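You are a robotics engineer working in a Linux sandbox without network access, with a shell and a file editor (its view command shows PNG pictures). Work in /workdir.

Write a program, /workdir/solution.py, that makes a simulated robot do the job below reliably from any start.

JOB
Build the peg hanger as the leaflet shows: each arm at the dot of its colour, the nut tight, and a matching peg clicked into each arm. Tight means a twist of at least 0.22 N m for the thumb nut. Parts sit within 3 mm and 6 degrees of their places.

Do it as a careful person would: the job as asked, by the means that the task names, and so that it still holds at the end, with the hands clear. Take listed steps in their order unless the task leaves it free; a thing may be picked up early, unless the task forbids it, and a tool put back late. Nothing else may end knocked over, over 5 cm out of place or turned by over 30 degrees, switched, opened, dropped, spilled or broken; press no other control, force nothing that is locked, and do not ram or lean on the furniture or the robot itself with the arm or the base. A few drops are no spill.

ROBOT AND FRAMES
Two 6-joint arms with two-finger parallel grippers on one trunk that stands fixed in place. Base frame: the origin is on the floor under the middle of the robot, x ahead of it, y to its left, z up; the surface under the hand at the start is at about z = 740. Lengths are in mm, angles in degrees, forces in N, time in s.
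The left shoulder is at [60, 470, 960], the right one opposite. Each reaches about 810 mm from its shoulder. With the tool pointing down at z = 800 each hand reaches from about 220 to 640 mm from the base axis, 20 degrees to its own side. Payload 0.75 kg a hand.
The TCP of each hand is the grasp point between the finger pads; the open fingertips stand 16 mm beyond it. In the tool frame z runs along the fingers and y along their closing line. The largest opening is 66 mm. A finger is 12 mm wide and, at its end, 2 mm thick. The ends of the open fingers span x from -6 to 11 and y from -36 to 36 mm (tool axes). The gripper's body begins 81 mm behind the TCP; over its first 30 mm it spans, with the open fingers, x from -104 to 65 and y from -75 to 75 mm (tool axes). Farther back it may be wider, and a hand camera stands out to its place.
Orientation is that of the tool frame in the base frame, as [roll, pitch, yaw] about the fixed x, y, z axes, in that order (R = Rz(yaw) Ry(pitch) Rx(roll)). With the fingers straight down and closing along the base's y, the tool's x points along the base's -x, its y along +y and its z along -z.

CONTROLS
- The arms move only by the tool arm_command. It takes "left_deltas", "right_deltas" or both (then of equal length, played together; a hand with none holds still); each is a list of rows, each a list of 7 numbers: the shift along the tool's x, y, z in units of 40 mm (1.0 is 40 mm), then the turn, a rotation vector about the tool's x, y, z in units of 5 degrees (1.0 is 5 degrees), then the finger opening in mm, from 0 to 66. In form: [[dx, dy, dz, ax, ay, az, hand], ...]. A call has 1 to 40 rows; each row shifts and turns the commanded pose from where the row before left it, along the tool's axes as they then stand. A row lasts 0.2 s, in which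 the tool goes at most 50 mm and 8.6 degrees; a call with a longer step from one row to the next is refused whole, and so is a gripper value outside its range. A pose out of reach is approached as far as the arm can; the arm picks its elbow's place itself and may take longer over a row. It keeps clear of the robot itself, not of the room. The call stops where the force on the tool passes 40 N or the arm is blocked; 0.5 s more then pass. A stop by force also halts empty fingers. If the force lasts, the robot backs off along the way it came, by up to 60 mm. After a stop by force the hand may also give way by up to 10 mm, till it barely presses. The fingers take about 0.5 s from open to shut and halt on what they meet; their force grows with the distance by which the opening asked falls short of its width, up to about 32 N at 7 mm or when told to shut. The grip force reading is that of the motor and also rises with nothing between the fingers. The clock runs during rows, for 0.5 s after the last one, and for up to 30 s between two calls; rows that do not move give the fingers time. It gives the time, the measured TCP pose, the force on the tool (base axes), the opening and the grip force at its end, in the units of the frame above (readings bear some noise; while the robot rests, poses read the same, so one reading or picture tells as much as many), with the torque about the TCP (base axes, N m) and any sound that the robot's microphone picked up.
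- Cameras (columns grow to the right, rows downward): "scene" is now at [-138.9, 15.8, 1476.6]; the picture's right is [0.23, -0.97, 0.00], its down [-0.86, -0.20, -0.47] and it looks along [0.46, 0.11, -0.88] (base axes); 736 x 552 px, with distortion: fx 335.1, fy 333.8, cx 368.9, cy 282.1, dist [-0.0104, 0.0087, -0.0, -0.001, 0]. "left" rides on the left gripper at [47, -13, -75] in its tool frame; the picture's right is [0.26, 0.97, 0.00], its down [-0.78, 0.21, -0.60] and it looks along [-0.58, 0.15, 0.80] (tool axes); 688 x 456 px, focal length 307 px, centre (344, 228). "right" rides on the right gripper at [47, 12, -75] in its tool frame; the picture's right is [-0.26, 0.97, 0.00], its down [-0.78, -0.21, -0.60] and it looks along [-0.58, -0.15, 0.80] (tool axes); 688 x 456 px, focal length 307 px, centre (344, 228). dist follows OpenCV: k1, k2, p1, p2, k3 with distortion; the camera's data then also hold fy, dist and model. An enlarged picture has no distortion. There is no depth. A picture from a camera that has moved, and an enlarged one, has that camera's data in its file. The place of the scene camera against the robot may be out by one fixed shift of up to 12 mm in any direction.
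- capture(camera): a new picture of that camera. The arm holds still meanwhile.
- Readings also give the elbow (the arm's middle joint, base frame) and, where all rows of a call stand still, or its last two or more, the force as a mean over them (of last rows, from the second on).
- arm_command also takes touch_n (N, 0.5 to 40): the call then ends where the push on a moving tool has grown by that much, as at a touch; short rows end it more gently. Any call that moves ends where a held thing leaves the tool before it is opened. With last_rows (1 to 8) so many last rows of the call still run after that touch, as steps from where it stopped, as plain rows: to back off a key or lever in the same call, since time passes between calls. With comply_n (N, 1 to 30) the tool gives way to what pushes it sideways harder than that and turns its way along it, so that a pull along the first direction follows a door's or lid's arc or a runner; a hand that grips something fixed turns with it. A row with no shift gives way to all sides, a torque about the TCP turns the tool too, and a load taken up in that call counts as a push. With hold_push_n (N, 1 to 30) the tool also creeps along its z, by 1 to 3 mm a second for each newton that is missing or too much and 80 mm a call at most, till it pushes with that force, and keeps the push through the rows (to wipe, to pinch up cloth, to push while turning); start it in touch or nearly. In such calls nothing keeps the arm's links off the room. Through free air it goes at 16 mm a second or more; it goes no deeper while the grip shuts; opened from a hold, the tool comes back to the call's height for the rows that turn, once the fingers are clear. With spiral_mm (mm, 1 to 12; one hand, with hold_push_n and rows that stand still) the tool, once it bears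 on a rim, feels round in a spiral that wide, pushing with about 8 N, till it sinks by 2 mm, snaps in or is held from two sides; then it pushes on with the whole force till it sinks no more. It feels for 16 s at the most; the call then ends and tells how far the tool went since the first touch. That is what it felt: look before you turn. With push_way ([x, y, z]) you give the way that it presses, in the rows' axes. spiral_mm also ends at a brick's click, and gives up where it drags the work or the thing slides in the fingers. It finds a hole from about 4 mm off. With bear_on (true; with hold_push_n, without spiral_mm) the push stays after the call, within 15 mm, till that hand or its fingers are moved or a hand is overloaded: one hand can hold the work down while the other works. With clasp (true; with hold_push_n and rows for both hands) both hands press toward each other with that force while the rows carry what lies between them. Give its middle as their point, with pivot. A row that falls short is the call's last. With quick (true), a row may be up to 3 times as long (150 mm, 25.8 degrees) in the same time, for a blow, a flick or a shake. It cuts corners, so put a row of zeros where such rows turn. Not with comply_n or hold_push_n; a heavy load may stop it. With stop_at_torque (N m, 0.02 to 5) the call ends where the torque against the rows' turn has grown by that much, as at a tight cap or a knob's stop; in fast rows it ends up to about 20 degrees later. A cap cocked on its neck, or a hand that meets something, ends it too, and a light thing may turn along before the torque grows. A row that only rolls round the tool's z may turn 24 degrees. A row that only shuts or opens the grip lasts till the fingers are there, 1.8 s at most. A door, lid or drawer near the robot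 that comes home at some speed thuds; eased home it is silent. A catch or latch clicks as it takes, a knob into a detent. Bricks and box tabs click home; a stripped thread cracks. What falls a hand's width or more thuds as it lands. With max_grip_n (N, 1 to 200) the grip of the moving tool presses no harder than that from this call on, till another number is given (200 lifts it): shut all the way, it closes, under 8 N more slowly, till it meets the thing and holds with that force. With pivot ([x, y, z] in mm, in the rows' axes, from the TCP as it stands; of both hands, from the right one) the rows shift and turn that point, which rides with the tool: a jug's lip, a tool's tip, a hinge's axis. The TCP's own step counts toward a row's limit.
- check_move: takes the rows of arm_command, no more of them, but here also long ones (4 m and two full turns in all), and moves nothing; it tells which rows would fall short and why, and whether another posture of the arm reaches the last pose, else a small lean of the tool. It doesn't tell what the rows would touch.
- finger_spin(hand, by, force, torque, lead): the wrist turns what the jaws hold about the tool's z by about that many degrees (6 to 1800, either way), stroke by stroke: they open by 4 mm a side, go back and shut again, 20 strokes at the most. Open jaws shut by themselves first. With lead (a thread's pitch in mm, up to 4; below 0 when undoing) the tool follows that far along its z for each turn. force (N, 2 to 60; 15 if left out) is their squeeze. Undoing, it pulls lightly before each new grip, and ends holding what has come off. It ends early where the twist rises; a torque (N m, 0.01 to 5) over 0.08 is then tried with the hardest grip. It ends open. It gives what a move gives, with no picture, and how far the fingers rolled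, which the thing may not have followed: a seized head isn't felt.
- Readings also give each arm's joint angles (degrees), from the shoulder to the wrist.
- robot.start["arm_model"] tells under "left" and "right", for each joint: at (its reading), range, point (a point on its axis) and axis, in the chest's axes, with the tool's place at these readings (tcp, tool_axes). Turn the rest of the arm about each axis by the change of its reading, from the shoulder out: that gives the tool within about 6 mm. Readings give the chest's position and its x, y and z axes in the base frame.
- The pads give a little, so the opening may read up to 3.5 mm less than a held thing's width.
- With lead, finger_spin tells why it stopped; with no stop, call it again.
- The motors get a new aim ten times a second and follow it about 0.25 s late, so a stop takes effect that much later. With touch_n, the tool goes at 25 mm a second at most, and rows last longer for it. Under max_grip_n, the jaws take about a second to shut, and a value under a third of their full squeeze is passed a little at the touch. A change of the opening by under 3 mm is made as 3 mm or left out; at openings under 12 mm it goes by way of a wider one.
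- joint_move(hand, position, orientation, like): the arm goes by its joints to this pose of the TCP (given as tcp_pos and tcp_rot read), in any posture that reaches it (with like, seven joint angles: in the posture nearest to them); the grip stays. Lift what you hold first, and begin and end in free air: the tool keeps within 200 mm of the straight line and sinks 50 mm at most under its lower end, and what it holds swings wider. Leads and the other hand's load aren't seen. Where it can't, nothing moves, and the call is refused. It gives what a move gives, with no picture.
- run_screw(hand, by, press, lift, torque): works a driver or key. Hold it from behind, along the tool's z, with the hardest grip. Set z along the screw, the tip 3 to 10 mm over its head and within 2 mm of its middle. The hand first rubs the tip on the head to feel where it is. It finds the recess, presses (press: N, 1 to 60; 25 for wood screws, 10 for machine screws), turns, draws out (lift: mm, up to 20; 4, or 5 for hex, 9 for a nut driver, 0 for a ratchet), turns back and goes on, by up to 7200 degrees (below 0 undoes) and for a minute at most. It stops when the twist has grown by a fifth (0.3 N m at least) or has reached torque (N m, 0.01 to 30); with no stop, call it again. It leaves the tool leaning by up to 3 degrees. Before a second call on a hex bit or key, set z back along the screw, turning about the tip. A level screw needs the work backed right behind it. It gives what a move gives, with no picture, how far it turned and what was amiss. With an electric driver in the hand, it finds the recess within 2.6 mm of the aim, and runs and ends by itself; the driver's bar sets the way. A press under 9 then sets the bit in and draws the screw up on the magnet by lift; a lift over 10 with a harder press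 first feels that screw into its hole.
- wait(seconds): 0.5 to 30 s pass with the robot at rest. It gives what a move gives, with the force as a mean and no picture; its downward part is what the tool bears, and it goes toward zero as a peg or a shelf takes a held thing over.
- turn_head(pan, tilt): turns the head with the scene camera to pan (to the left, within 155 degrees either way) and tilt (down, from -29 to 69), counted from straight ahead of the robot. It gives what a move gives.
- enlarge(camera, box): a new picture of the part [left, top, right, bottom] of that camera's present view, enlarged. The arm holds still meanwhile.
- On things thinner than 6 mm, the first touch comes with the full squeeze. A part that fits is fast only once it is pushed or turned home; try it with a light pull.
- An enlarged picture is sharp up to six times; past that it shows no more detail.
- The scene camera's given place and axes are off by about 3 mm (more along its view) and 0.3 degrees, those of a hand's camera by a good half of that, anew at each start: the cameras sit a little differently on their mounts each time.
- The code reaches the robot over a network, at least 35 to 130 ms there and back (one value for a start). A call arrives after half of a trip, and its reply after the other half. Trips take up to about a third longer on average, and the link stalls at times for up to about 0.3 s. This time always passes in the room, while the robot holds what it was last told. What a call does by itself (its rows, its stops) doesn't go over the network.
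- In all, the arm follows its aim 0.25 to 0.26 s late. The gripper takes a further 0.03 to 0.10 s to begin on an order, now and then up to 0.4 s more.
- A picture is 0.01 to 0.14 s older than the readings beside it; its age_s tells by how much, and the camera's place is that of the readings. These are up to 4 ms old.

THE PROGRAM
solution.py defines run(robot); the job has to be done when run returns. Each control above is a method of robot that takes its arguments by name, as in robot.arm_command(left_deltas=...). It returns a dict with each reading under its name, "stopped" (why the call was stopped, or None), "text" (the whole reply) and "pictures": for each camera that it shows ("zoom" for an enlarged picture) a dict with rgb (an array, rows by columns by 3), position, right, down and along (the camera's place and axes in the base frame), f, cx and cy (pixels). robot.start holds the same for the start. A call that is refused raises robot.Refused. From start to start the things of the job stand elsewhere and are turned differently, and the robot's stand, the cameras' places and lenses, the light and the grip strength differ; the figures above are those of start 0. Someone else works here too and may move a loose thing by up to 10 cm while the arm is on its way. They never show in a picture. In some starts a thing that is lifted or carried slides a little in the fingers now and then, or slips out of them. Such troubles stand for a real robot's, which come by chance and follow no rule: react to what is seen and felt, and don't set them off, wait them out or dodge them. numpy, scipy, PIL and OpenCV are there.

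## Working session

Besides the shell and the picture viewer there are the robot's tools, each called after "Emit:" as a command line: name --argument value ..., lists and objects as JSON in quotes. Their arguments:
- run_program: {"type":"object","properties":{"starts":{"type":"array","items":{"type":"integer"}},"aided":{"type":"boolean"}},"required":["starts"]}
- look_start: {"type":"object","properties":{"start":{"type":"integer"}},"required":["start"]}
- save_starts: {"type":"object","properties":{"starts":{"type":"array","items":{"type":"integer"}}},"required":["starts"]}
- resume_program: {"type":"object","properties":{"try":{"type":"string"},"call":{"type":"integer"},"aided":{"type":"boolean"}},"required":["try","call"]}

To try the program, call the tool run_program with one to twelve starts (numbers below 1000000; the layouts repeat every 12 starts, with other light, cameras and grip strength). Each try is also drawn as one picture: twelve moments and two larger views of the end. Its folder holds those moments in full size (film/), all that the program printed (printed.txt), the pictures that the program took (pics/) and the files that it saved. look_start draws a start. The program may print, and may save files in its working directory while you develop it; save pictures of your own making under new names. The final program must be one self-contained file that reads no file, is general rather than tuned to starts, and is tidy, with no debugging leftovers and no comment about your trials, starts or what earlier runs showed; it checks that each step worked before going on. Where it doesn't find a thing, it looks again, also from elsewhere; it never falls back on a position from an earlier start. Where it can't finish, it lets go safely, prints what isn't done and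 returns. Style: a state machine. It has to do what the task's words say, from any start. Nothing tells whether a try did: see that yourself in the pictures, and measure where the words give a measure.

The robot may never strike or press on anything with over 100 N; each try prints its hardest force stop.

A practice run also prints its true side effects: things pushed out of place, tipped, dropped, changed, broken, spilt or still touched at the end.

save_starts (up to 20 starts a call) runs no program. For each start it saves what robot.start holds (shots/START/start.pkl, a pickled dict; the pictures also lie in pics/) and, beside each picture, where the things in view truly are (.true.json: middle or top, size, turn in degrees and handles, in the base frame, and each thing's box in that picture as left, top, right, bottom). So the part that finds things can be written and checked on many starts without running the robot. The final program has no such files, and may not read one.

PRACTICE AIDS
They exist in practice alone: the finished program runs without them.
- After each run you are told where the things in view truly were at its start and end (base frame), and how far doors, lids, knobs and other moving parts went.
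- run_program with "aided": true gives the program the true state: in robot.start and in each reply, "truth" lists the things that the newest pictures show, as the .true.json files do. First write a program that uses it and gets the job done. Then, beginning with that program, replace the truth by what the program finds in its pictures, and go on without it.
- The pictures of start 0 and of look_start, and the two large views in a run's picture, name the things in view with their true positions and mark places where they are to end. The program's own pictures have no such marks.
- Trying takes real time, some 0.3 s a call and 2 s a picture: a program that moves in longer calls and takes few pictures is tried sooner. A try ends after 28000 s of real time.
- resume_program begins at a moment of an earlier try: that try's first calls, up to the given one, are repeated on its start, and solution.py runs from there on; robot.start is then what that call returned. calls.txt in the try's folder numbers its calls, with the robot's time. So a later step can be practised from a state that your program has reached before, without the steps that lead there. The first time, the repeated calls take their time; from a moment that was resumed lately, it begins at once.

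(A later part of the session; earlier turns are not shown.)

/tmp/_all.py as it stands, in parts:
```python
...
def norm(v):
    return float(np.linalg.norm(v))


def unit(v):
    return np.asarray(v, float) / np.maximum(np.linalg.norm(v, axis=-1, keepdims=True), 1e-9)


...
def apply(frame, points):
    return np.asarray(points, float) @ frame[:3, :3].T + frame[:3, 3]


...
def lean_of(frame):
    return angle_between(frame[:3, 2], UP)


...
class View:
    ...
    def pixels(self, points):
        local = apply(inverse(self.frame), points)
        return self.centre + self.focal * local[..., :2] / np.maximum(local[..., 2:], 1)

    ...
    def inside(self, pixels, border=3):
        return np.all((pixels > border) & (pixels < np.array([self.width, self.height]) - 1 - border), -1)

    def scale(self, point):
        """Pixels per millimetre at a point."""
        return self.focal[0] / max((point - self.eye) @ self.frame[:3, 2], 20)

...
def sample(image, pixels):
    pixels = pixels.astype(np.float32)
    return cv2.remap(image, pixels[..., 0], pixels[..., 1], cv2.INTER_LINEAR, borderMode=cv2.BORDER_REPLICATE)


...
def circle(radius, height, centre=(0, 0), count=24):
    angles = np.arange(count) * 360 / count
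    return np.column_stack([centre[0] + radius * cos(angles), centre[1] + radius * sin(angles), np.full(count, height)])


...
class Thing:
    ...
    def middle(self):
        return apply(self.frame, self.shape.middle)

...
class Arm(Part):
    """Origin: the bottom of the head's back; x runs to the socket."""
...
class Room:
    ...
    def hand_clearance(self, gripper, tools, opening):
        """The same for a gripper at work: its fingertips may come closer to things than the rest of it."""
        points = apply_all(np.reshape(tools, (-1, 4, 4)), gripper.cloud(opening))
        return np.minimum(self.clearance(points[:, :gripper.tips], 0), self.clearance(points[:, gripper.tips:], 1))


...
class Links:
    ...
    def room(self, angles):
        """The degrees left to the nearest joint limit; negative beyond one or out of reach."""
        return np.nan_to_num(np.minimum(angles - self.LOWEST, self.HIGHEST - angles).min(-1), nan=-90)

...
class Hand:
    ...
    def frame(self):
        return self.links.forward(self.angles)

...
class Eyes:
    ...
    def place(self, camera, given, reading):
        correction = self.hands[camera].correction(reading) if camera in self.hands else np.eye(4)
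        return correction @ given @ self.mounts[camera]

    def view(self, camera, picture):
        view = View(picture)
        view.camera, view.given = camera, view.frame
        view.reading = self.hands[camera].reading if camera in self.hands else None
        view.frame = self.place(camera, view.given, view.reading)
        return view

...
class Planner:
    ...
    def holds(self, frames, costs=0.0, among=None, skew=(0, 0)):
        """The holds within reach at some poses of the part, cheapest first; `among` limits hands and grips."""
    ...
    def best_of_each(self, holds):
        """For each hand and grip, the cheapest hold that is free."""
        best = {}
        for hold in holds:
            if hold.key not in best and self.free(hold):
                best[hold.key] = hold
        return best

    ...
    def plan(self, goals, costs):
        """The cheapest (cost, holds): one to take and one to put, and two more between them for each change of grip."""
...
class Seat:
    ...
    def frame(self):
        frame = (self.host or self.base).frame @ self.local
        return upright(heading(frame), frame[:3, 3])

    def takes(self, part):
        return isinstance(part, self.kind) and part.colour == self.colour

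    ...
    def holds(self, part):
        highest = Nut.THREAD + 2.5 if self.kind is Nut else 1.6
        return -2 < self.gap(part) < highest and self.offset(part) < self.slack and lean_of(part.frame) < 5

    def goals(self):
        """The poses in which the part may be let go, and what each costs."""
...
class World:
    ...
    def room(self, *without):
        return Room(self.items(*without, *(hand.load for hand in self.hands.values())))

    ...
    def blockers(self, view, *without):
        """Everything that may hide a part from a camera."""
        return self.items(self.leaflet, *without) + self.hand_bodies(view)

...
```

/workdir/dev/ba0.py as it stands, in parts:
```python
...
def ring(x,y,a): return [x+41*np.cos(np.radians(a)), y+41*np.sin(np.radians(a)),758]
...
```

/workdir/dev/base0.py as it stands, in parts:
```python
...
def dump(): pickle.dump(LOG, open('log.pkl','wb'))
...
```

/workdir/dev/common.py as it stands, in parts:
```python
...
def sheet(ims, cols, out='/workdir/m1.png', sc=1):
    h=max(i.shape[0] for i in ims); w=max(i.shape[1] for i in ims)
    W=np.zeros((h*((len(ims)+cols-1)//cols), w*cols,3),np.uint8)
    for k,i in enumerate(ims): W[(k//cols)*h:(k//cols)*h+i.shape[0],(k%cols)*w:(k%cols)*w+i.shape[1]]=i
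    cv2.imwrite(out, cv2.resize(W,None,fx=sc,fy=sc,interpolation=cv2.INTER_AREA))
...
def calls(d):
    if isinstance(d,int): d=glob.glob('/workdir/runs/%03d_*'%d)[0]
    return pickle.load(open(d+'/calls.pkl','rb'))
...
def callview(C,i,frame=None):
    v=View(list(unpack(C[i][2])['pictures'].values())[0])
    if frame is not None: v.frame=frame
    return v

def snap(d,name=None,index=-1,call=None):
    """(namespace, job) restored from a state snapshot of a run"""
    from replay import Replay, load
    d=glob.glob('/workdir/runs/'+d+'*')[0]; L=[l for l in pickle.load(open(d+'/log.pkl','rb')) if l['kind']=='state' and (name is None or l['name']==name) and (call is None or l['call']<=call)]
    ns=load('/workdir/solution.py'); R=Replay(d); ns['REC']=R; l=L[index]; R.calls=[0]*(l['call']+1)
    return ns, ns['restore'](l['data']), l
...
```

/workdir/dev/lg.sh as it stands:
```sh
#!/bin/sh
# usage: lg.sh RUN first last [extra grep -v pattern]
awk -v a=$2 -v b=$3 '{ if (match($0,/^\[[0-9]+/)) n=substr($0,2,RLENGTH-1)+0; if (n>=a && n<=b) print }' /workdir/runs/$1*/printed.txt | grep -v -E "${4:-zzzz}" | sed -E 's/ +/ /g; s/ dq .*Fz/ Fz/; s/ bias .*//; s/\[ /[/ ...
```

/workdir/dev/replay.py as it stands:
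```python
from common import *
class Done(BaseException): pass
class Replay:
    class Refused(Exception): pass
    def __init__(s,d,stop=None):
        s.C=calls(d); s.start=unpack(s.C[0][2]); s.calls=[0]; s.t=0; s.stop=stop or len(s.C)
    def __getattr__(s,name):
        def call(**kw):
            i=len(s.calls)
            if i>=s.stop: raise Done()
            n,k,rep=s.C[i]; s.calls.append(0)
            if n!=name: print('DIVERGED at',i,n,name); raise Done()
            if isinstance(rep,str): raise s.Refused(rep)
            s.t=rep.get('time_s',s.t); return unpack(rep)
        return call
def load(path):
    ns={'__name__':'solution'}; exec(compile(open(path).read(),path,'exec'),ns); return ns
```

View /workdir/runs/033_start4/film.png

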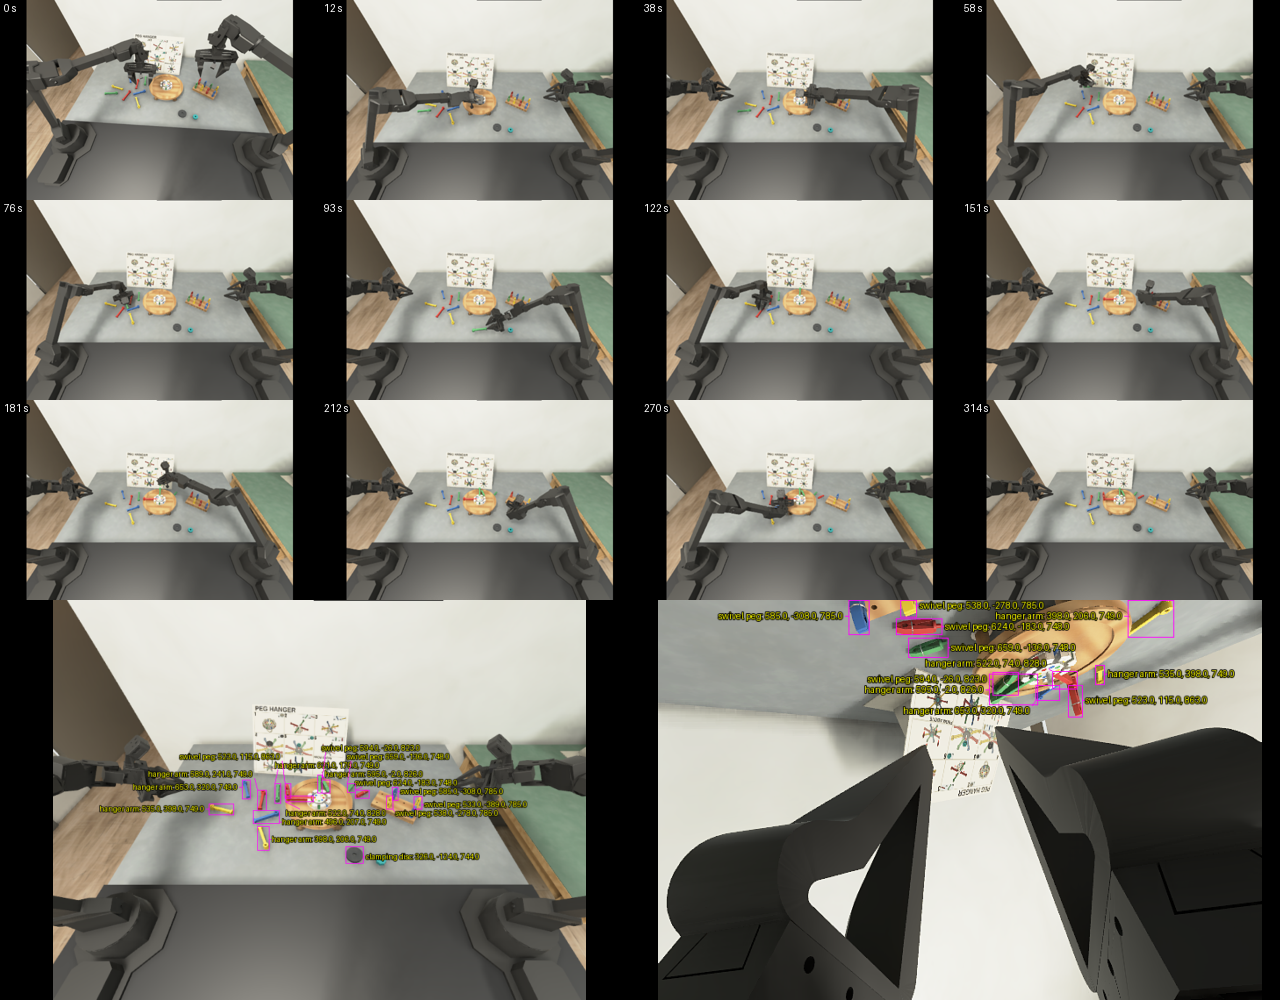

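```bash
cd /workdir/dev; cat show.py; python3 show.py 033_start4 135 136 137 140 141 142 155 156 163; sh lg.sh 033_start4 78 86 loose;  sh lg.sh 033_start4 112 119 loose
```

```text
# usage: show.py run [call ...]  -> overlays of the logged fits (best of each shape)
from common import *
d=glob.glob('/workdir/runs/'+sys.argv[1]+'*')[0]; C=calls(d); L=pickle.load(open(d+'/log.pkl','rb'))
ims=[]
for c in map(int,sys.argv[2:]):
    best={}
    for f in [l for l in L if l['kind']=='fit' and l['call']==c]:
        key=(f['colour'],f['n'])
        if key not in best or f['share']>best[key]['share']: best[key]=f
    im=callview(C,c).rgb.astype(np.uint8)[:,:,::-1].copy()
    for f,col in zip(best.values(),[(255,0,255),(255,255,0),(0,128,255)]*5):
        for p in f['pixels']: cv2.circle(im,tuple(int(x) for x in p*16),14,col,-1,cv2.LINE_AA,4)
    cv2.putText(im,str(c),(5,22),0,.7,(0,0,255),2); ims.append(cv2.resize(im,(688,round(im.shape[0]*688/im.shape[1])))[:516])
sheet(ims,2 if len(ims)<5 else 3,sc=1 if len(ims)<5 else .75)
[78 108s 303r] fit s hub 40 0.0 0 [0. 0. 0. 0. 0. 0.]
[79 108s 304r] fit l hub 40 0.57 63 [-0.27 -0.72 -0.28 0.17 -0.04 -0.28]
[79 108s 304r] fit s+l green 128 0.66 93 [1.13 -0.07 -0.29 0.48 0.13 -0.24]
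[79 108s 304r] located tip [0.86 -0.93 9.01] turn [0.12 0.53 -0.63]
[79 108s 304r] == lower
[79 108s 304r] == let_go
[80 110s 309r] fingers 26.0 25.6 [-0.43 0.27 -0.55 0.12 0.27 -0.02] -0.08
[81 115s 317r] follow 20 [0.25 -0.54 -5.16 -0.49 0.72 0.11]
[82 116s 318r] == check
[83 116s 319r] fit s hub 40 0.99 112 [0.36 -0.76 0. -0.01 0.01 -0.77]
[84 116s 320r] fit l hub 40 0.99 110 [-0.42 -0.64 -0.46 0.06 -0. -0.01]
[85 116s 321r] fit r hub 40 1.0 100 [0.12 1.03 -0.69 -0.11 0.05 0.02]
[85 116s 321r] fit s+l+r green 128 0.52 262 [-0.04 -0.03 0.49 0.7 0.2 -1.52]
[85 116s 321r] fit s+l+r green 128 0.69 306 [0.5 -0.49 -8.68 0.91 -3.86 -1.66]
[85 116s 321r] inspected True green arm gap 0.04 off 0.38 turn [1.13 -3.06 -1.56]
[85 116s 321r] == choose
[85 116s 321r] == take red arm 89 L(53,7 az158 t30^ b52) L(53,7 az-90 t30^ b52)
[86 121s 328r] follow 16 [-2.67 1.68 0.59 -0.12 -0.02 0.11]
[112 145s 386r] fit r hub 40 1.0 99 [0.58 0.86 -0.34 -0.09 0.02 0.04]
[112 145s 386r] fit s+l+r red 128 0.96 382 [0.04 -0.1 -0.05 -0.88 0.06 -0.65]
[112 145s 386r] inspected True red arm gap -0.05 off 0.15 turn [-0.88 0.06 -0.65]
[112 145s 386r] == choose
[112 145s 386r] == take green peg -2 R(0,41 az-33 t54 b73) R(0,41 az35 t54 b40)
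[113 151s 395r] follow 22 [-3.29 -1.5 -2.58 0.01 0.85 0.17]
[114 151s 396r] fit r green 132 0.9 79 [-0.18 -2.85 -3.23 -0.1 -0.2 -3.26]
[115 153s 399r] follow 5 [-1.77 1.29 0.09 0.29 0.37 0.37]
[116 153s 400r] nudge [0.59 -0.37 0.09 0.02 -0.07 0.07] Fz 3.3 
[117 154s 401r] nudge [0.07 0.23 -0.66 0.03 0.01 -0.09] Fz 3.8 
[118 155s 403r] fingers 0 13.9 [0.13 0.21 -0.07 0.01 -0.03 -0.01] -0.18
[118 155s 403r] == insert
[119 158s 410r] follow 11 [-2.12 -1.73 0.24 0.18 0.17 -0.17]
[119 158s 410r] DROP at [583.07 -143.5 882.15] 11 19
```

View /workdir/m1.png

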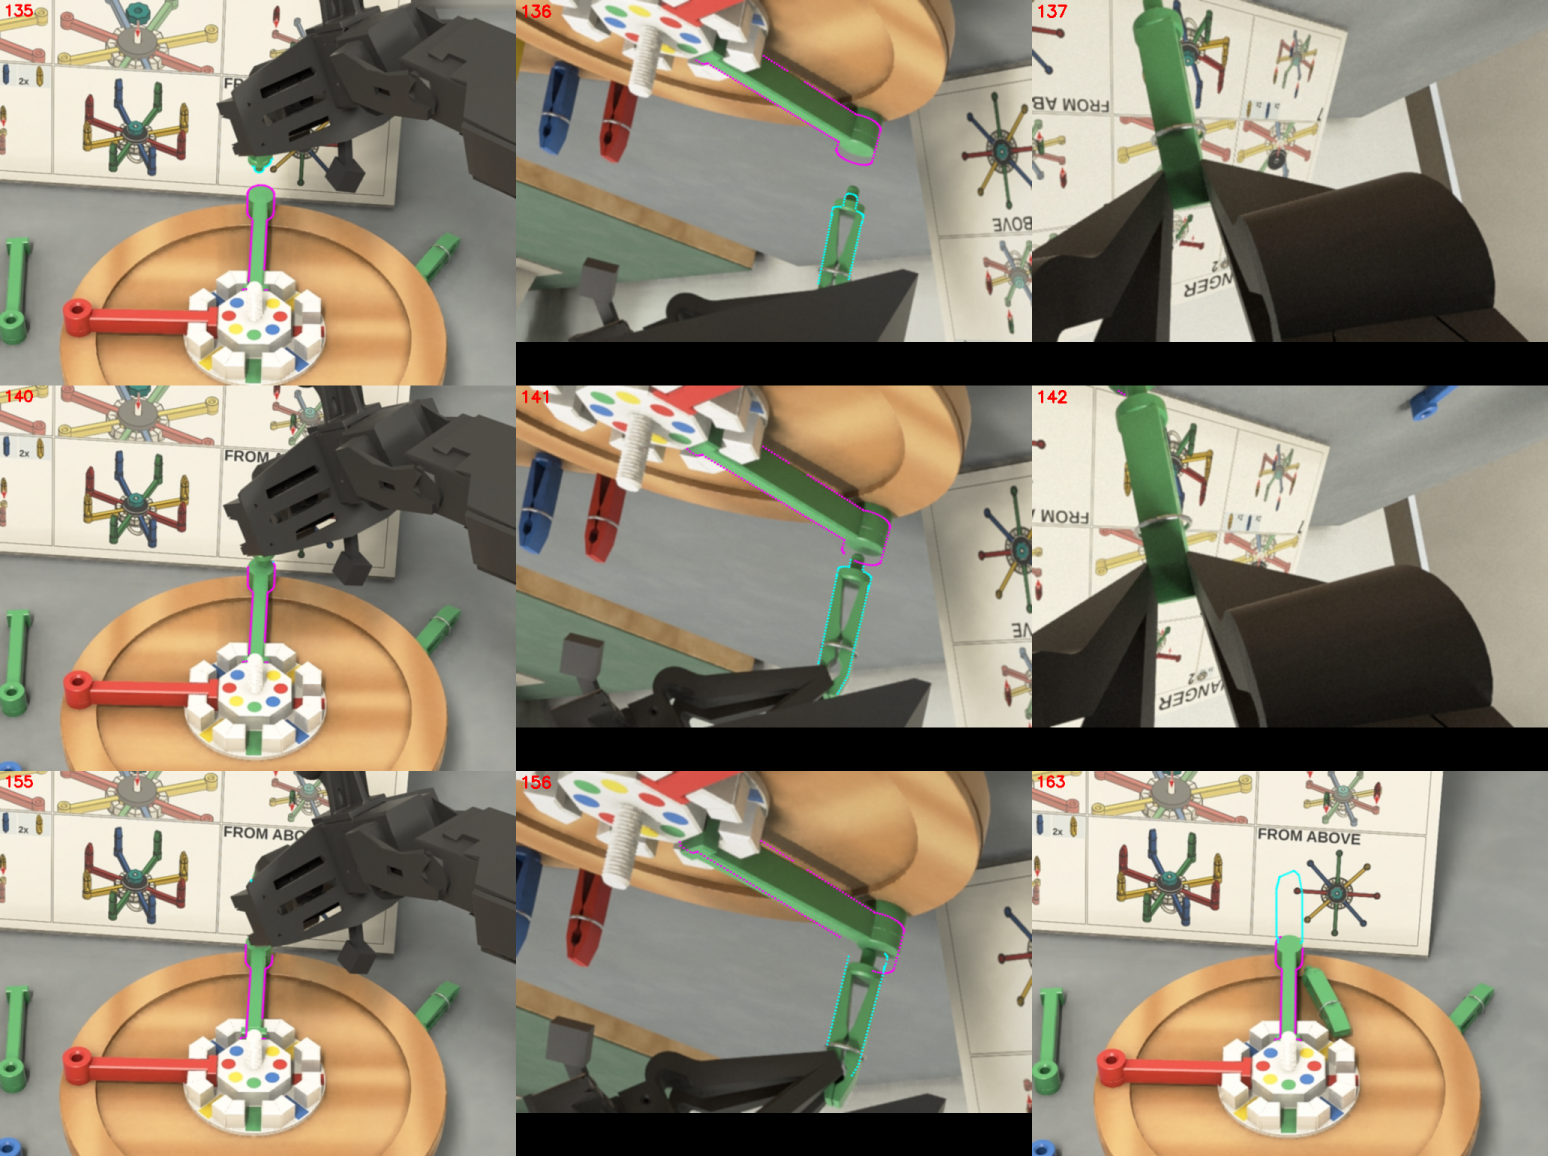

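```bash
cd /workdir/dev; cat y6.py; python3 y6.py 2>&1 | tail -50; ls ../runs
```

```text
import re,glob,numpy as np
for f in sorted(glob.glob('/workdir/runs/0[123]*/printed.txt')):
    L=open(f).read().split('\n'); state=None; n=0; out=[]; last=None; name=''
    for x in L:
        m=re.search(r'== (\w+)(?: (\w+ \w+))?',x)
        if m: state=m.group(1); name=m.group(2) or name; first=True; last=None
        m=re.search(r'\[(\d+) .*fit (\S+) (\w+) \d+ ([\d.]+) \d+ \[(.*?)\]',x)
        if m: last=m
        if 'located' in x and first and state=='insert' and last:
            first=False; n+=1; d=np.array(last.group(5).split(),float)
            if np.linalg.norm(d[:3])>4.5 or np.linalg.norm(d[3:])>4: out.append('%s %s %s'%(last.group(1),name,d.round().astype(int)))
        if 'left the tool' in x: out.append('DROP '+name)
    if n>2: print(f.split('/')[3],n,out)
018_start0 6 ['68 red arm [ 0  0 -6  1 -5  0]']
020_start0 10 ['DROP red peg']
030_start0 6 ['10 red peg [-1 -1 -2  5  1 -3]']
031_start25 18 ['673 blue peg [-1 -1  1 -1 -2 -4]']
031_start26 3 []
031_start32 4 []
031_start34 18 ['300 blue arm [-2  0  9 -1  6  0]']
032_start38 14 ['DROP blue arm']
032_start44 17 []
032_start46 16 ['383 dark disc [ 2 -4  0  0  0  0]', '580 red peg [ 0 -1 -3 -4  0 -2]']
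032_start47 16 []
033_start3 4 []
033_start4 4 ['69 green arm [ 4  0 -2  1 -3  0]', '137 green peg [ 0  3  3  1  0 -3]']
033_start5 4 []
033_start6 4 []
002_start0
003_start0
004_start0
005_start0
006_start0
006_start3
006_start9
007_start0
007_start9
008_start0
009_start0
010_start12
010_start13
010_start14
010_start15
010_start16
010_start17
010_start18
010_start19
010_start20
010_start21
010_start22
010_start23
011_start0
012_start0
012_start3
013_start0
014_start0
014_start3
015_start0
015_start3
016_start3
017_start3
018_start0
018_start3
019_start0
020_start0
020_start3
021_start3
022_start3
023_start3
024_start3
025_start3
026_start0
027_start3
028_start0
029_start0
030_start0
031_start25
031_start26
031_start32
031_start34
032_start38
032_start44
032_start46
032_start47
033_start3
033_start4
033_start5
033_start6
```

```bash
cd /workdir/dev; sh lg.sh 033_start4 44 48 loose; sh lg.sh 033_start4 60 63 loose; sh lg.sh 033_start5 44 58 loose; python3 show.py 033_start4 47 62; cp ../m1.png ../m2.png;  python3 show.py 033_start5 44 47 57 48
```

```text
[45 66s 210r] == choose
[45 66s 210r] == take green arm 0 L(53,7 az-35 t0 b64) L(53,7 az-80 t0 b57) R(3,12 az100 t54 b100) R(3,12 az0 t54 b43)
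[46 70s 217r] follow 17 [-1.35 2.29 -1.58 -0.13 0.24 0.39]
[47 70s 219r] fit l green 128 0.86 147 [0.3 -0.01 -0.14 -1.34 0.77 -0.09]
[48 72s 221r] follow 4 [0.58 0.13 1.32 0.07 -0.23 0.25]
[60 88s 254r] == take green arm 0 R(3,12 az100 t54 b100) R(3,12 az0 t54 b43)
[61 92s 258r] follow 12 [2.12 0.13 -1.2 -0.26 -0.2 -0.21]
[62 92s 259r] fit r green 128 0.89 142 [-1.46 0.52 0.44 0.12 -0.4 -0.96]
[63 93s 261r] follow 4 [1.69 -0.67 0.94 -0.37 -0.11 -0.1 ]
[45 65s 215r] == choose
[45 65s 216r] == take green arm 0 L(3,12 az-80 t89 b107) L(3,12 az0 t61 b74)
[46 70s 222r] follow 13 [1.23 1.74 0. 0.53 0.05 0.07]
[47 70s 223r] fit l green 128 0.56 43 [0.13 -0.09 0.94 -0.59 0.75 -0.43]
[48 72s 226r] follow 5 [0.62 0.61 0.78 0.11 0.12 0.02]
[49 73s 228r] nudge [1.27 0.31 5.43 -0.42 -0.36 -0.03] Fz 13.8 
[50 74s 229r] nudge [1.33 0.13 8.69 -0.76 -1.15 -0.11] Fz 24.4 
[51 74s 230r] nudge [1.35 0.13 8.4 -0.81 -1.11 -0.05] Fz 29.6 
Setback: the left hand was stopped in row 1 (left hand): the force on the tool passed its limit at 40 N (the readings are from after the stop); the commanded pose is now 
[52 75s 231r] == recover
[54 78s 235r] follow 4 [0.81 0.45 -0.38 0.44 -0.25 0.3 ]
[55 81s 241r] follow 12 [-0.58 0.96 -4.05 0.17 0.62 -0.02]
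[56 82s 242r] == survey
[58 82s 245r] == choose
[58 82s 247r] == take green arm 0 L(53,7 az-58 t29 b78) L(53,7 az39 t29 b98) L(38,7 az-140 t29 b97) L(38,7 az0 t29 b40)Traceback (most recent call last):
  File "/workdir/dev/show.py", line 10, in <module>
    im=callview(C,c).rgb.astype(np.uint8)[:,:,::-1].copy()
       ~~~~~~~~^^^^^
  File "/workdir/dev/common.py", line 85, in callview
    v=View(list(unpack(C[i][2])['pictures'].values())[0])
           ~~~~~~~~~~~~~~~~~~~~~~~~~~~~~~~~~~~~~~~~~~^^^
IndexError: list index out of range
```

```bash
cd /workdir/dev; cat > pics.py <<'EOF'
# usage: pics.py run:call ... -> the raw pictures
from common import *
ims=[]
for a in sys.argv[1:]:
    r,c=a.split(':'); C=calls(glob.glob('/workdir/runs/'+r+'*')[0]); c=int(c)
    im=callview(C,c).rgb.astype(np.uint8)[:,:,::-1].copy()
    cv2.putText(im,a,(5,22),0,.7,(0,0,255),2); ims.append(cv2.resize(im,(688,round(im.shape[0]*688/im.shape[1])))[:516])
sheet(ims,2 if len(ims)<5 else 3,sc=1 if len(ims)<5 else .8)
EOF
python3 pics.py 033_start4:44 033_start4:47 033_start4:62 033_start5:44 033_start5:47 033_start5:57 033_start3:194 033_start6:183 033_start6:131; grep -n "DROP\|left the tool" ../runs/020_start0/printed.txt ../runs/032_start38/printed.txt | cut -c1-250
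```

```text
../runs/020_start0/printed.txt:528:[374 495s]    exert 19 0 stopped in row 2 (right hand): the held thing left the tool; the commanded pose is now the measured one [-26.32 -20.07 -60.9   -1.44   7.52  -4.3 ] dq [-0.33  3.55  2.76  4.5   0.59  1.79] [
../runs/032_start38/printed.txt:364:Setback: the left hand was stopped in row 6 (left hand): the held thing left the tool; the commanded pose is now the measured one
```

View /workdir/m1.png

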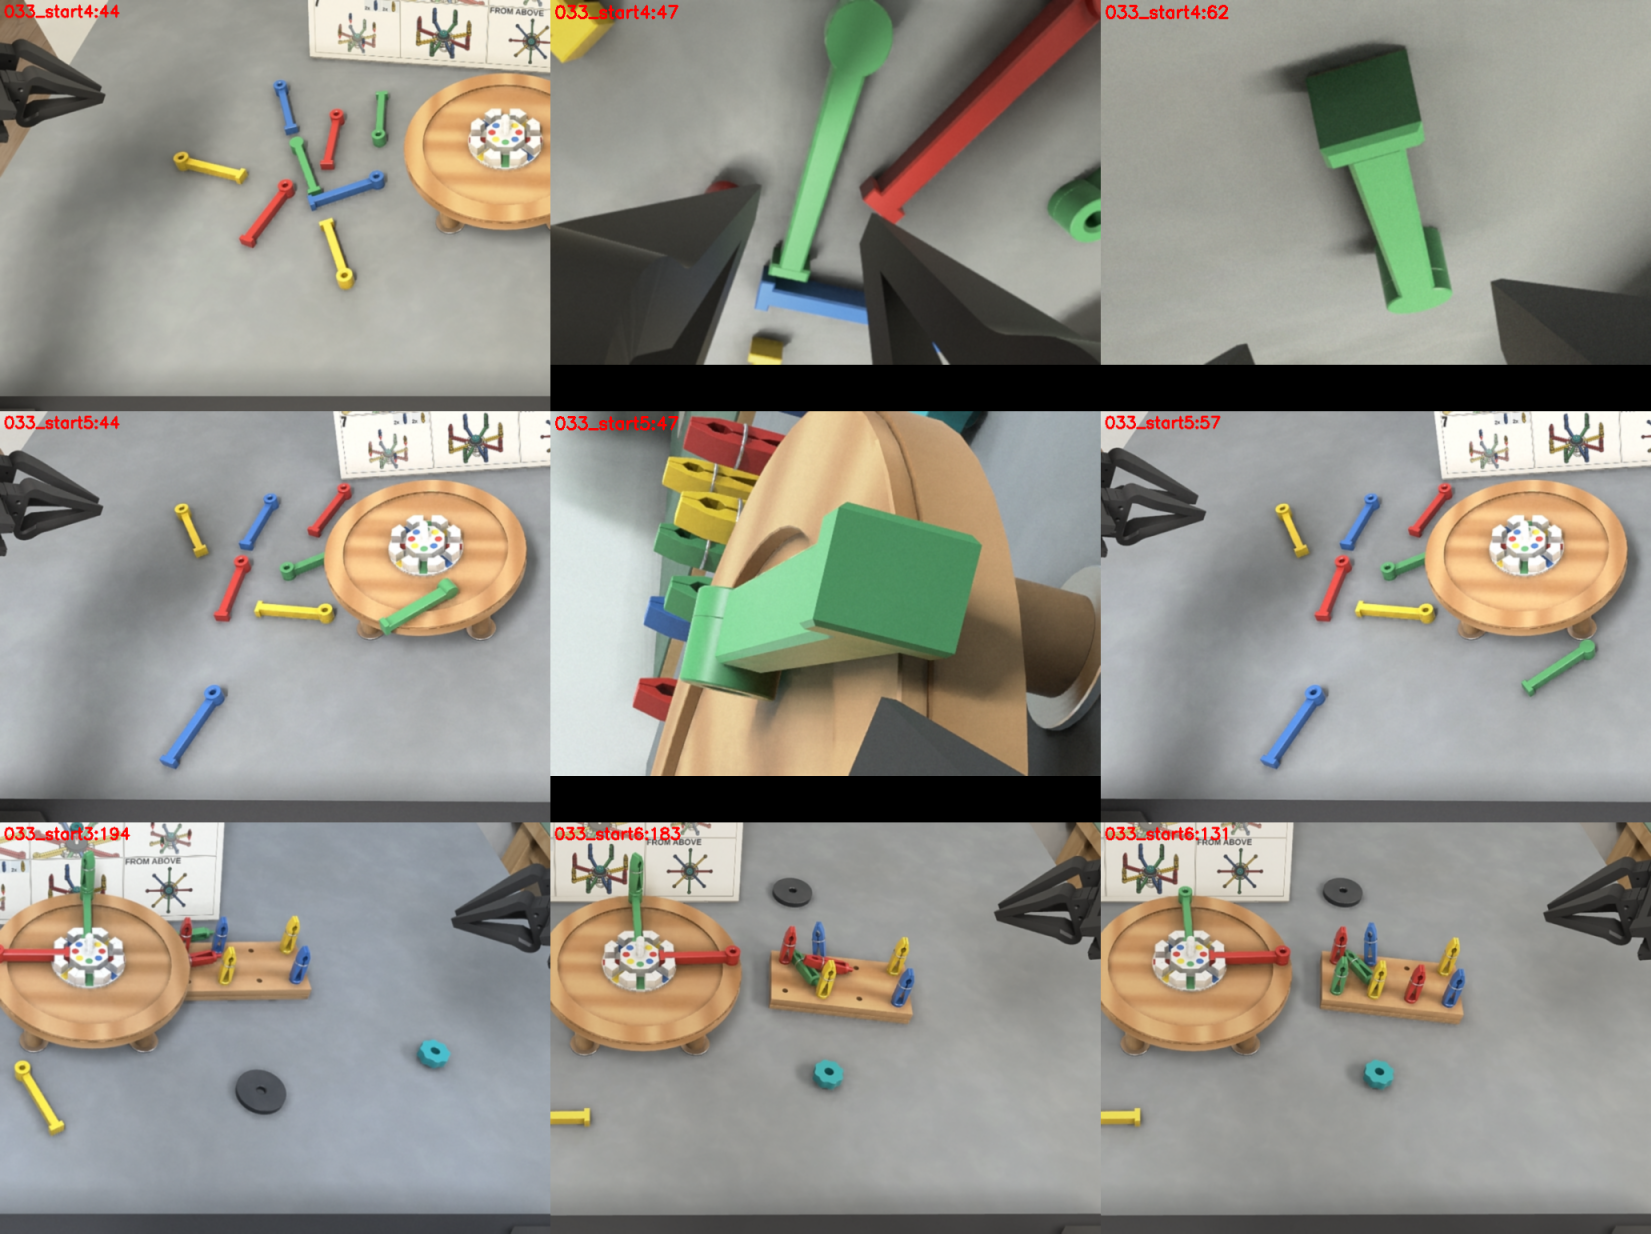

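```bash
cd /workdir/dev; sed -n 350,380p ../runs/032_start38/printed.txt | sed -E 's/ +/ /g; s/ dq .*Fz/ Fz/; s/ bias .*//; s/\[ /[/g' | cut -c1-170; cat > z1.py <<'EOF'
from common import *
import time
for run in ('033_start3','033_start4','033_start5'):
    ns,job,l=snap(run,'finish'); w=job.world
    for p in w.loose:
        if isinstance(p,ns['Peg']) and lean_of(p.frame)>30:
            P=ns['Planner'](job.hands,w.room(p),p); hs=P.holds([p.frame]); free=P.best_of_each(hs)
            cl=[float(P.room.hand_clearance(h.hand.gripper,h.tool,h.opening)[0]) for h in hs]
            print(run,p.name,p.middle.round(),'axis',p.frame[:3,2].round(2),'holds',len(hs),'free',len(free),'best clearances',np.sort(cl)[::-1][:4].round(1))
            for seat in [s for s in w.seats if s.takes(p)]:
                t=time.time(); c,holds=P.plan(*seat.goals()); print('    ',round(c,1),holds and [ns['_desc'](h) for h in holds],round(time.time()-t,1))
EOF
python3 z1.py
```

```text
[270 364s 1360r] fit s+l+r blue 128 0.82 324 [0.3 -0.6 -0.09 -0.32 0.25 1.04]
[270 364s 1360r] inspected True blue arm gap -0.11 off 0.6 turn [-0.32 0.25 1.04]
[270 364s 1360r] == choose
[270 364s 1360r] == take blue arm -136 L(91,11 az-50 t47 b49) L(91,11 az-35 t48 b62) R(53,7 az99 t19 b80) R(53,7 az43 t20 b63)
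[271 368s 1369r] follow 11 [-0.05 1.35 -0.03 0.23 -0. 0.05]
[272 368s 1371r] fit l blue 128 1.0 169 [1.18 3.79 -2.47 0.64 -0.54 -0.74]
[273 369s 1375r] follow 4 [-0.13 -0.12 -0.31 0.16 -0.06 -0.24]
[274 370s 1377r] nudge [0.67 0.13 1.68 0.04 -0.33 0.07] Fz 3.9 
[275 370s 1381r] nudge [1.06 -0.61 2.21 0.01 -0.58 0.24] Fz 5.7 
[276 371s 1386r] nudge [1. -0.47 1.97 -0.08 -0.17 0.14] Fz 7.2 
[277 372s 1390r] nudge [0.52 -0.21 2.04 -0.12 0.13 0.04] Fz 7.6 
[278 373s 1393r] nudge [0.51 0.03 1.84 0.02 -0.02 -0.17] Fz 8.2 
[279 374s 1396r] fingers 0 16.8 [1.02 0.36 0.81 0.04 -0.29 -0.1 ] 0.1
[279 374s 1396r] == set_down
Setback: the left hand was stopped in row 6 (left hand): the held thing left the tool; the commanded pose is now the measured one
[280 376s 1408r] == recover
[281 377s 1411r] fingers 12.0 11.9 [0.15 -0.38 0.68 -0.31 -0.04 0.02] 0.19
[283 379s 1418r] follow 4 [0.18 0.2 3.71 -0.12 -0.38 -0.24]
[284 382s 1426r] follow 10 [0.2 1.16 -1.97 0.37 0.32 0.07]
[285 383s 1429r] == survey
[287 383s 1433r] == choose
[287 383s 1433r] == take blue arm -136 L(91,11 az-27 t34 b43) L(91,11 az-75 t34 b51) R(53,7 az59 t9 b99) R(53,7 az43 t9 b48)
[288 386s 1441r] follow 11 [-3.71 -0.09 -2.55 0.33 0.7 -0.13]
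[289 386s 1442r] fit l blue 128 1.0 171 [1.06 2.19 -2.14 0.47 -0.21 -0.2 ]
[290 388s 1445r] follow 4 [-0.53 -1.1 0.29 0.02 0.28 -0.17]
[291 389s 1447r] nudge [3.11 -0.14 5.13 -0.1 -0.71 0.04] Fz 2.8 
[292 389s 1451r] nudge [0.15 -1.45 1.34 -0.21 -0.07 -0.26] Fz 2.9 
[293 390s 1455r] nudge [0.51 0.98 -0.15 -0.06 0.04 0.16] Fz 1.7 
[294 391s 1460r] nudge [-0.03 1.31 -0.78 0.28 0.05 -0.16] Fz 3.0 
[295 392s 1464r] nudge [-0.87 0.28 -0.59 -0.13 0.54 0.24] Fz 4.7 
[296 393s 1469r] fingers 0 16.8 [-0.23 -0.47 -0.1 0.07 0.04 -0.08] -0.02
033_start3 green peg [ 635. -204.  749.] axis [-0.31  0.95  0.04] holds 4 free 0 best clearances [-112.9 -113.1 -113.5 -147.3]
     inf None 0.2
033_start4 green peg [ 656. -139.  748.] axis [ 0.83 -0.55 -0.03] holds 0 free 0 best clearances []
     inf None 0.2
033_start4 green peg [590. -29. 823.] axis [-0.94 -0.34 -0.02] holds 34 free 0 best clearances [ -5.3  -8.8 -12.4 -12.5]
     inf None 0.2
033_start4 red peg [ 621. -185.  748.] axis [ 0.57 -0.82 -0.03] holds 2 free 0 best clearances [-119.2 -153.2]
     inf None 0.3
033_start5 green peg [ 504. -140.  748.] axis [ 0.14 -0.99 -0.03] holds 43 free 0 best clearances [-32.1 -50.1 -54.  -54.8]
     inf None 0.1
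033_start5 red peg [492.  53. 823.] axis [-0.7   0.72 -0.03] holds 31 free 0 best clearances [-42.7 -43.1 -43.1 -43.4]
     inf None 0.4
```

```bash
cd /workdir/dev; cat > z2.py <<'EOF'
from common import *
def contrast(view,frame,z):
    c=np.r_[Arm.SOCKET[:2],z]
    def light(r,count): return sample(view.rgb,view.pixels(apply(frame,circle(r,z,c[:2],count)))[None]).sum(-1)[0]
    hole=np.concatenate([light(r,8) for r in (0.8,2.2)]); ring=light(7,16)
    return np.percentile(hole,25)/np.median(ring)
rows=[]
for d in sorted(glob.glob('/workdir/runs/03[123]*')):
    C=calls(d); L=pickle.load(open(d+'/log.pkl','rb')); state=None
    for l in L:
        if l['kind']=='state':
            state=l['name']
            if state=='choose' and C[l['call']][0]=='enlarge' and prev=='survey':
                pass
        if l['kind']=='fit' and l['n']==128 and l['share']>.55 and state in('take','check','insert') :
            if state=='check' and l['at']-l['call']>2: continue
            v=callview(C,l['call'],l['cam']); F=l['frame']; s=apply(F,Arm.SOCKET)
            if not v.inside(v.pixels(s),8) or (s-v.eye)@v.frame[:3,2]<20: continue
            px=l['pixels']; ring=v.pixels(apply(F,circle(9.4,18.3,Arm.SOCKET[:2],24)))
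            near=(np.linalg.norm(ring[:,None]-px[None],axis=2).min(1)<1.5*v.scale(s)).mean() if len(px) else 0
            rows.append((d[-11:],l['call'],state,C[l['call']][1].get('camera'),l['colour'],float(unit(v.eye-s)@F[:3,2]),near,contrast(v,F,18.6)))
        if l['kind']=='state': prev=state
pickle.dump(rows,open('/tmp/holes.pkl','wb'))
for st in('take',):
    R=[r for r in rows if r[2]==st]; print(st,len(R)); print(np.percentile([r[-1] for r in R],[0,25,50,75,90,95]))
    for r in sorted(R,key=lambda r:-r[-1])[:22]: print(r[:5],np.round(r[5:],2))
EOF
python3 z2.py
```

```text
take 115
[0.1  0.26 0.35 0.47 0.78 0.89]
('/033_start4', 62, 'take', 'right', 'green') [0.24 0.71 1.  ]
('/033_start5', 47, 'take', 'left', 'green') [0.04 1.   0.97]
('/033_start4', 47, 'take', 'left', 'green') [0.99 0.75 0.92]
('032_start46', 263, 'take', 'left', 'yellow') [0.3  0.71 0.9 ]
('032_start46', 217, 'take', 'right', 'blue') [0.3  0.71 0.89]
('032_start47', 236, 'take', 'left', 'yellow') [0.29 0.71 0.89]
('/033_start6', 47, 'take', 'right', 'green') [0.3  0.71 0.89]
('031_start25', 171, 'take', 'left', 'yellow') [0.29 0.71 0.89]
('031_start34', 244, 'take', 'right', 'blue') [0.29 0.67 0.86]
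('031_start34', 202, 'take', 'left', 'yellow') [0.3  0.71 0.8 ]
('032_start44', 246, 'take', 'left', 'yellow') [0.32 0.71 0.79]
('031_start34', 116, 'take', 'left', 'red') [0.32 0.71 0.79]
('032_start38', 200, 'take', 'left', 'yellow') [0.35 0.67 0.78]
('032_start46', 48, 'take', 'right', 'green') [0.19 0.71 0.78]
('031_start25', 210, 'take', 'right', 'blue') [0.36 0.67 0.77]
('032_start47', 207, 'take', 'right', 'blue') [0.28 0.71 0.76]
('032_start38', 51, 'take', 'right', 'green') [0.2  0.71 0.75]
('032_start47', 44, 'take', 'left', 'green') [0.2  0.71 0.73]
('032_start44', 214, 'take', 'right', 'blue') [0.22 0.71 0.73]
('/033_start4', 33, 'take', 'left', 'green') [0.19 0.67 0.73]
('031_start34', 48, 'take', 'right', 'green') [0.19 0.71 0.72]
('031_start32', 235, 'take', 'left', 'yellow') [0.31 0.71 0.71]
```

```bash
cd /workdir/dev; sed -n 1,40p v17.py; cat > z3.py <<'EOF'
from common import *
rows=pickle.load(open('/tmp/holes.pkl','rb'))
for lo,hi in((.35,.5),(.5,.7),(.7,1.01)):
    R=[r for r in rows if r[2]=='take' and lo<r[5]<=hi]; print(lo,hi,len(R),np.sort([r[-1] for r in R])[::-1][:8].round(2))
def contrast(view,frame,z):
    c=np.r_[Arm.SOCKET[:2],z]
    def light(r,count): return sample(view.rgb,view.pixels(apply(frame,circle(r,z,c[:2],count)))[None]).sum(-1)[0]
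    hole=np.concatenate([light(r,8) for r in (0.8,2.2)]); ring=light(7,16)
    return np.percentile(hole,25)/np.median(ring)
out=[]
for d in sorted(glob.glob('/workdir/runs/03[123]*')):
    C=calls(d); L=[l for l in pickle.load(open(d+'/log.pkl','rb')) if l['kind']=='state']
    idx=[i for i,l in enumerate(L) if l['name']=='choose' and L[i-1]['name']=='survey']
    seen=set()
    for i in idx:
        try: ns,job,l=snap(d.split('/')[-1],None,i)
        except Exception as e: print('skip',d,e); break
        w=job.world
        for c in (l['call']-1,l['call']):
            v=callview(C,c); v.camera='scene'; v.frame=job.eyes.place('scene',v.frame,None)
            for p in w.loose:
                if isinstance(p,ns['Arm']):
                    s=apply(p.frame,Arm.SOCKET); key=(c%1,tuple(s.round()))
                    if v.inside(v.pixels(s),8) and key not in seen:
                        seen.add(key); hid=ns['covered'](v,apply(p.frame,circle(7,18.6,Arm.SOCKET[:2],8)),w.blockers(v,p)).mean()
                        out.append((round(contrast(v,p.frame,18.6),2),d[-11:],c,p.name,round(float(unit(v.eye-s)@p.frame[:3,2]),2),float(hid),round(v.scale(s),2)))
out.sort(reverse=True); print(len(out),np.percentile([o[0] for o in out],[0,25,50,75,90]))
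for o in out[:16]: print(o)
EOF
python3 z3.py
```

```text
import time
from common import *
from replay import Replay
def desc(h):
    T=h.tool; q=h.hand.links.solve(T)
    return '%s(%d,%d az%d t%d%s b%d w%d c%.1f)'%(h.hand.side[0].upper(),h.grip.point[0],h.grip.point[2],bearing(T[:3,2]),angle_between(T[:3,2],-UP),'^' if T[2,0]>0.01 else '',q[2]-11.2,q[4],h.cost)+(str(h.skew) if any(h.skew) else '')
def layout(k):
    fn=f'/tmp/lay{k}.pkl'; d=f'/workdir/runs/010_start{k}'; C=calls(d); s=callview(C,4); v=callview(C,5); R=Replay(d)
    hands={x:Hand(R,x) for x in('left','right')}
    HUB,cols=find_hub(v); sh=hub_shape(cols); HUB=fit_shape([(v,[])],sh,HUB,[15,15,.1,.3,.3,5]).frame
    stand=(stand_shape(),HUB); leaf=find_leaflet(s,HUB,[stand])
    ground=lambda p: HUB_TOP+STAND_FLOOR if norm((p-HUB[:3,3])[:2])<105 else TABLE
    truth=[x for i in (6,7) for x in C[i][2]['truth']]; found=[]
    if os.path.exists(fn): found=[globals()[n](c,F) for n,c,F in pickle.load(open(fn,'rb'))]
    else:
        for i in (6,7):
            found+=find_parts(callview(C,i),ground,[stand,(sh,HUB)],[p.item for p in found]+[(Shape([lathe([(46,-18),(46,0)])]),HUB),leaf])
        pickle.dump([(type(p).__name__,p.colour,p.frame) for p in found],open(fn,'wb'))
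    off=np.median([min((np.array(x['centre'])-p.middle for x in truth),key=norm) for p in found],0)*[1,1,0]
    HUB=upright(heading(HUB),HUB[:3,3]+off); stand=(stand[0],HUB)
    yaw=[x['yaw'] for x in truth if 'peg' in x['name']][0]
    for p in found:
        p.frame=shifted(p.frame,off)
        if isinstance(p,Peg): p.frame=upright(yaw,[*p.frame[:2,3],760])
    return hands,Thing(sh,HUB),cols,[World.PLATFORM.item,stand,(sh,HUB),leaf],found
if __name__=='__main__':
  for k in map(int,sys.argv[2:]):
    hands,hub,cols,fix,found=layout(k); worst=float(sys.argv[1])
    print('layout',k%12,hub.frame[:2,3].round(),len(found)); T=time.time()
    for seat in seats_on(hub,cols):
        t=time.time(); plans=[]
        for p in [p for p in found if type(p) is seat.kind and p.colour==seat.colour and not hasattr(p,'used')]:
            room=Room(fix+[o.item for o in found if o is not p])
            plans.append((*Planner(hands,room,p).plan(*seat.goals()),p))
        c,h,p=min(plans,key=lambda x:x[0]); p.used=1; at=p.middle[:2].round(); p.frame=seat.frame; seat.part=p
        if c>worst: print('  %-10s %4d %.1f %.1fs'%(p.name,heading(seat.frame),c,time.time()-t),at,' '.join(map(desc,h or [])), ('yaw%d'%wrap(heading(h[-1].frame)-heading(seat.frame))) if h and seat.kind is Peg else '')
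    print('  time',round(time.time()-T))
0.35 0.5 9 [0.77 0.71 0.59 0.43 0.4  0.37 0.36 0.35]
0.5 0.7 22 [0.39 0.38 0.36 0.36 0.36 0.35 0.34 0.34]
0.7 1.01 60 [0.92 0.49 0.45 0.44 0.42 0.41 0.4  0.4 ]
113 [0.31 0.39 0.41 0.46 0.54]
(np.float32(1.04), '/033_start5', 44, 'green arm', -0.56, 0.0, np.float64(1.11))
(np.float32(1.01), '032_start38', 30, 'green arm', 0.71, 1.0, np.float64(0.95))
(np.float32(1.01), '031_start26', 30, 'green arm', 0.71, 1.0, np.float64(0.95))
(np.float32(1.0), '/033_start3', 30, 'green arm', 0.73, 0.75, np.float64(0.98))
(np.float32(0.98), '/033_start4', 44, 'green arm', 0.7, 0.0, np.float64(0.97))
(np.float32(0.97), '/033_start5', 57, 'green arm', 0.81, 0.0, np.float64(1.09))
(np.float32(0.61), '031_start32', 30, 'yellow arm', 0.61, 0.0, np.float64(0.87))
(np.float32(0.59), '032_start46', 30, 'yellow arm', 0.65, 0.0, np.float64(0.92))
(np.float32(0.56), '032_start47', 305, 'green arm', 0.63, 0.375, np.float64(0.95))
(np.float32(0.56), '/033_start3', 30, 'yellow arm', 0.64, 0.0, np.float64(0.89))
(np.float32(0.55), '031_start34', 30, 'yellow arm', 0.65, 0.0, np.float64(0.92))
(np.float32(0.54), '032_start44', 30, 'yellow arm', 0.61, 0.0, np.float64(0.87))
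(np.float32(0.54), '031_start34', 30, 'blue arm', 0.61, 0.0, np.float64(0.86))
(np.float32(0.54), '031_start26', 30, 'yellow arm', 0.69, 0.0, np.float64(0.98))
(np.float32(0.53), '032_start46', 326, 'blue arm', 0.61, 0.0, np.float64(0.86))
(np.float32(0.53), '032_start38', 30, 'yellow arm', 0.69, 0.0, np.float64(0.98))
```

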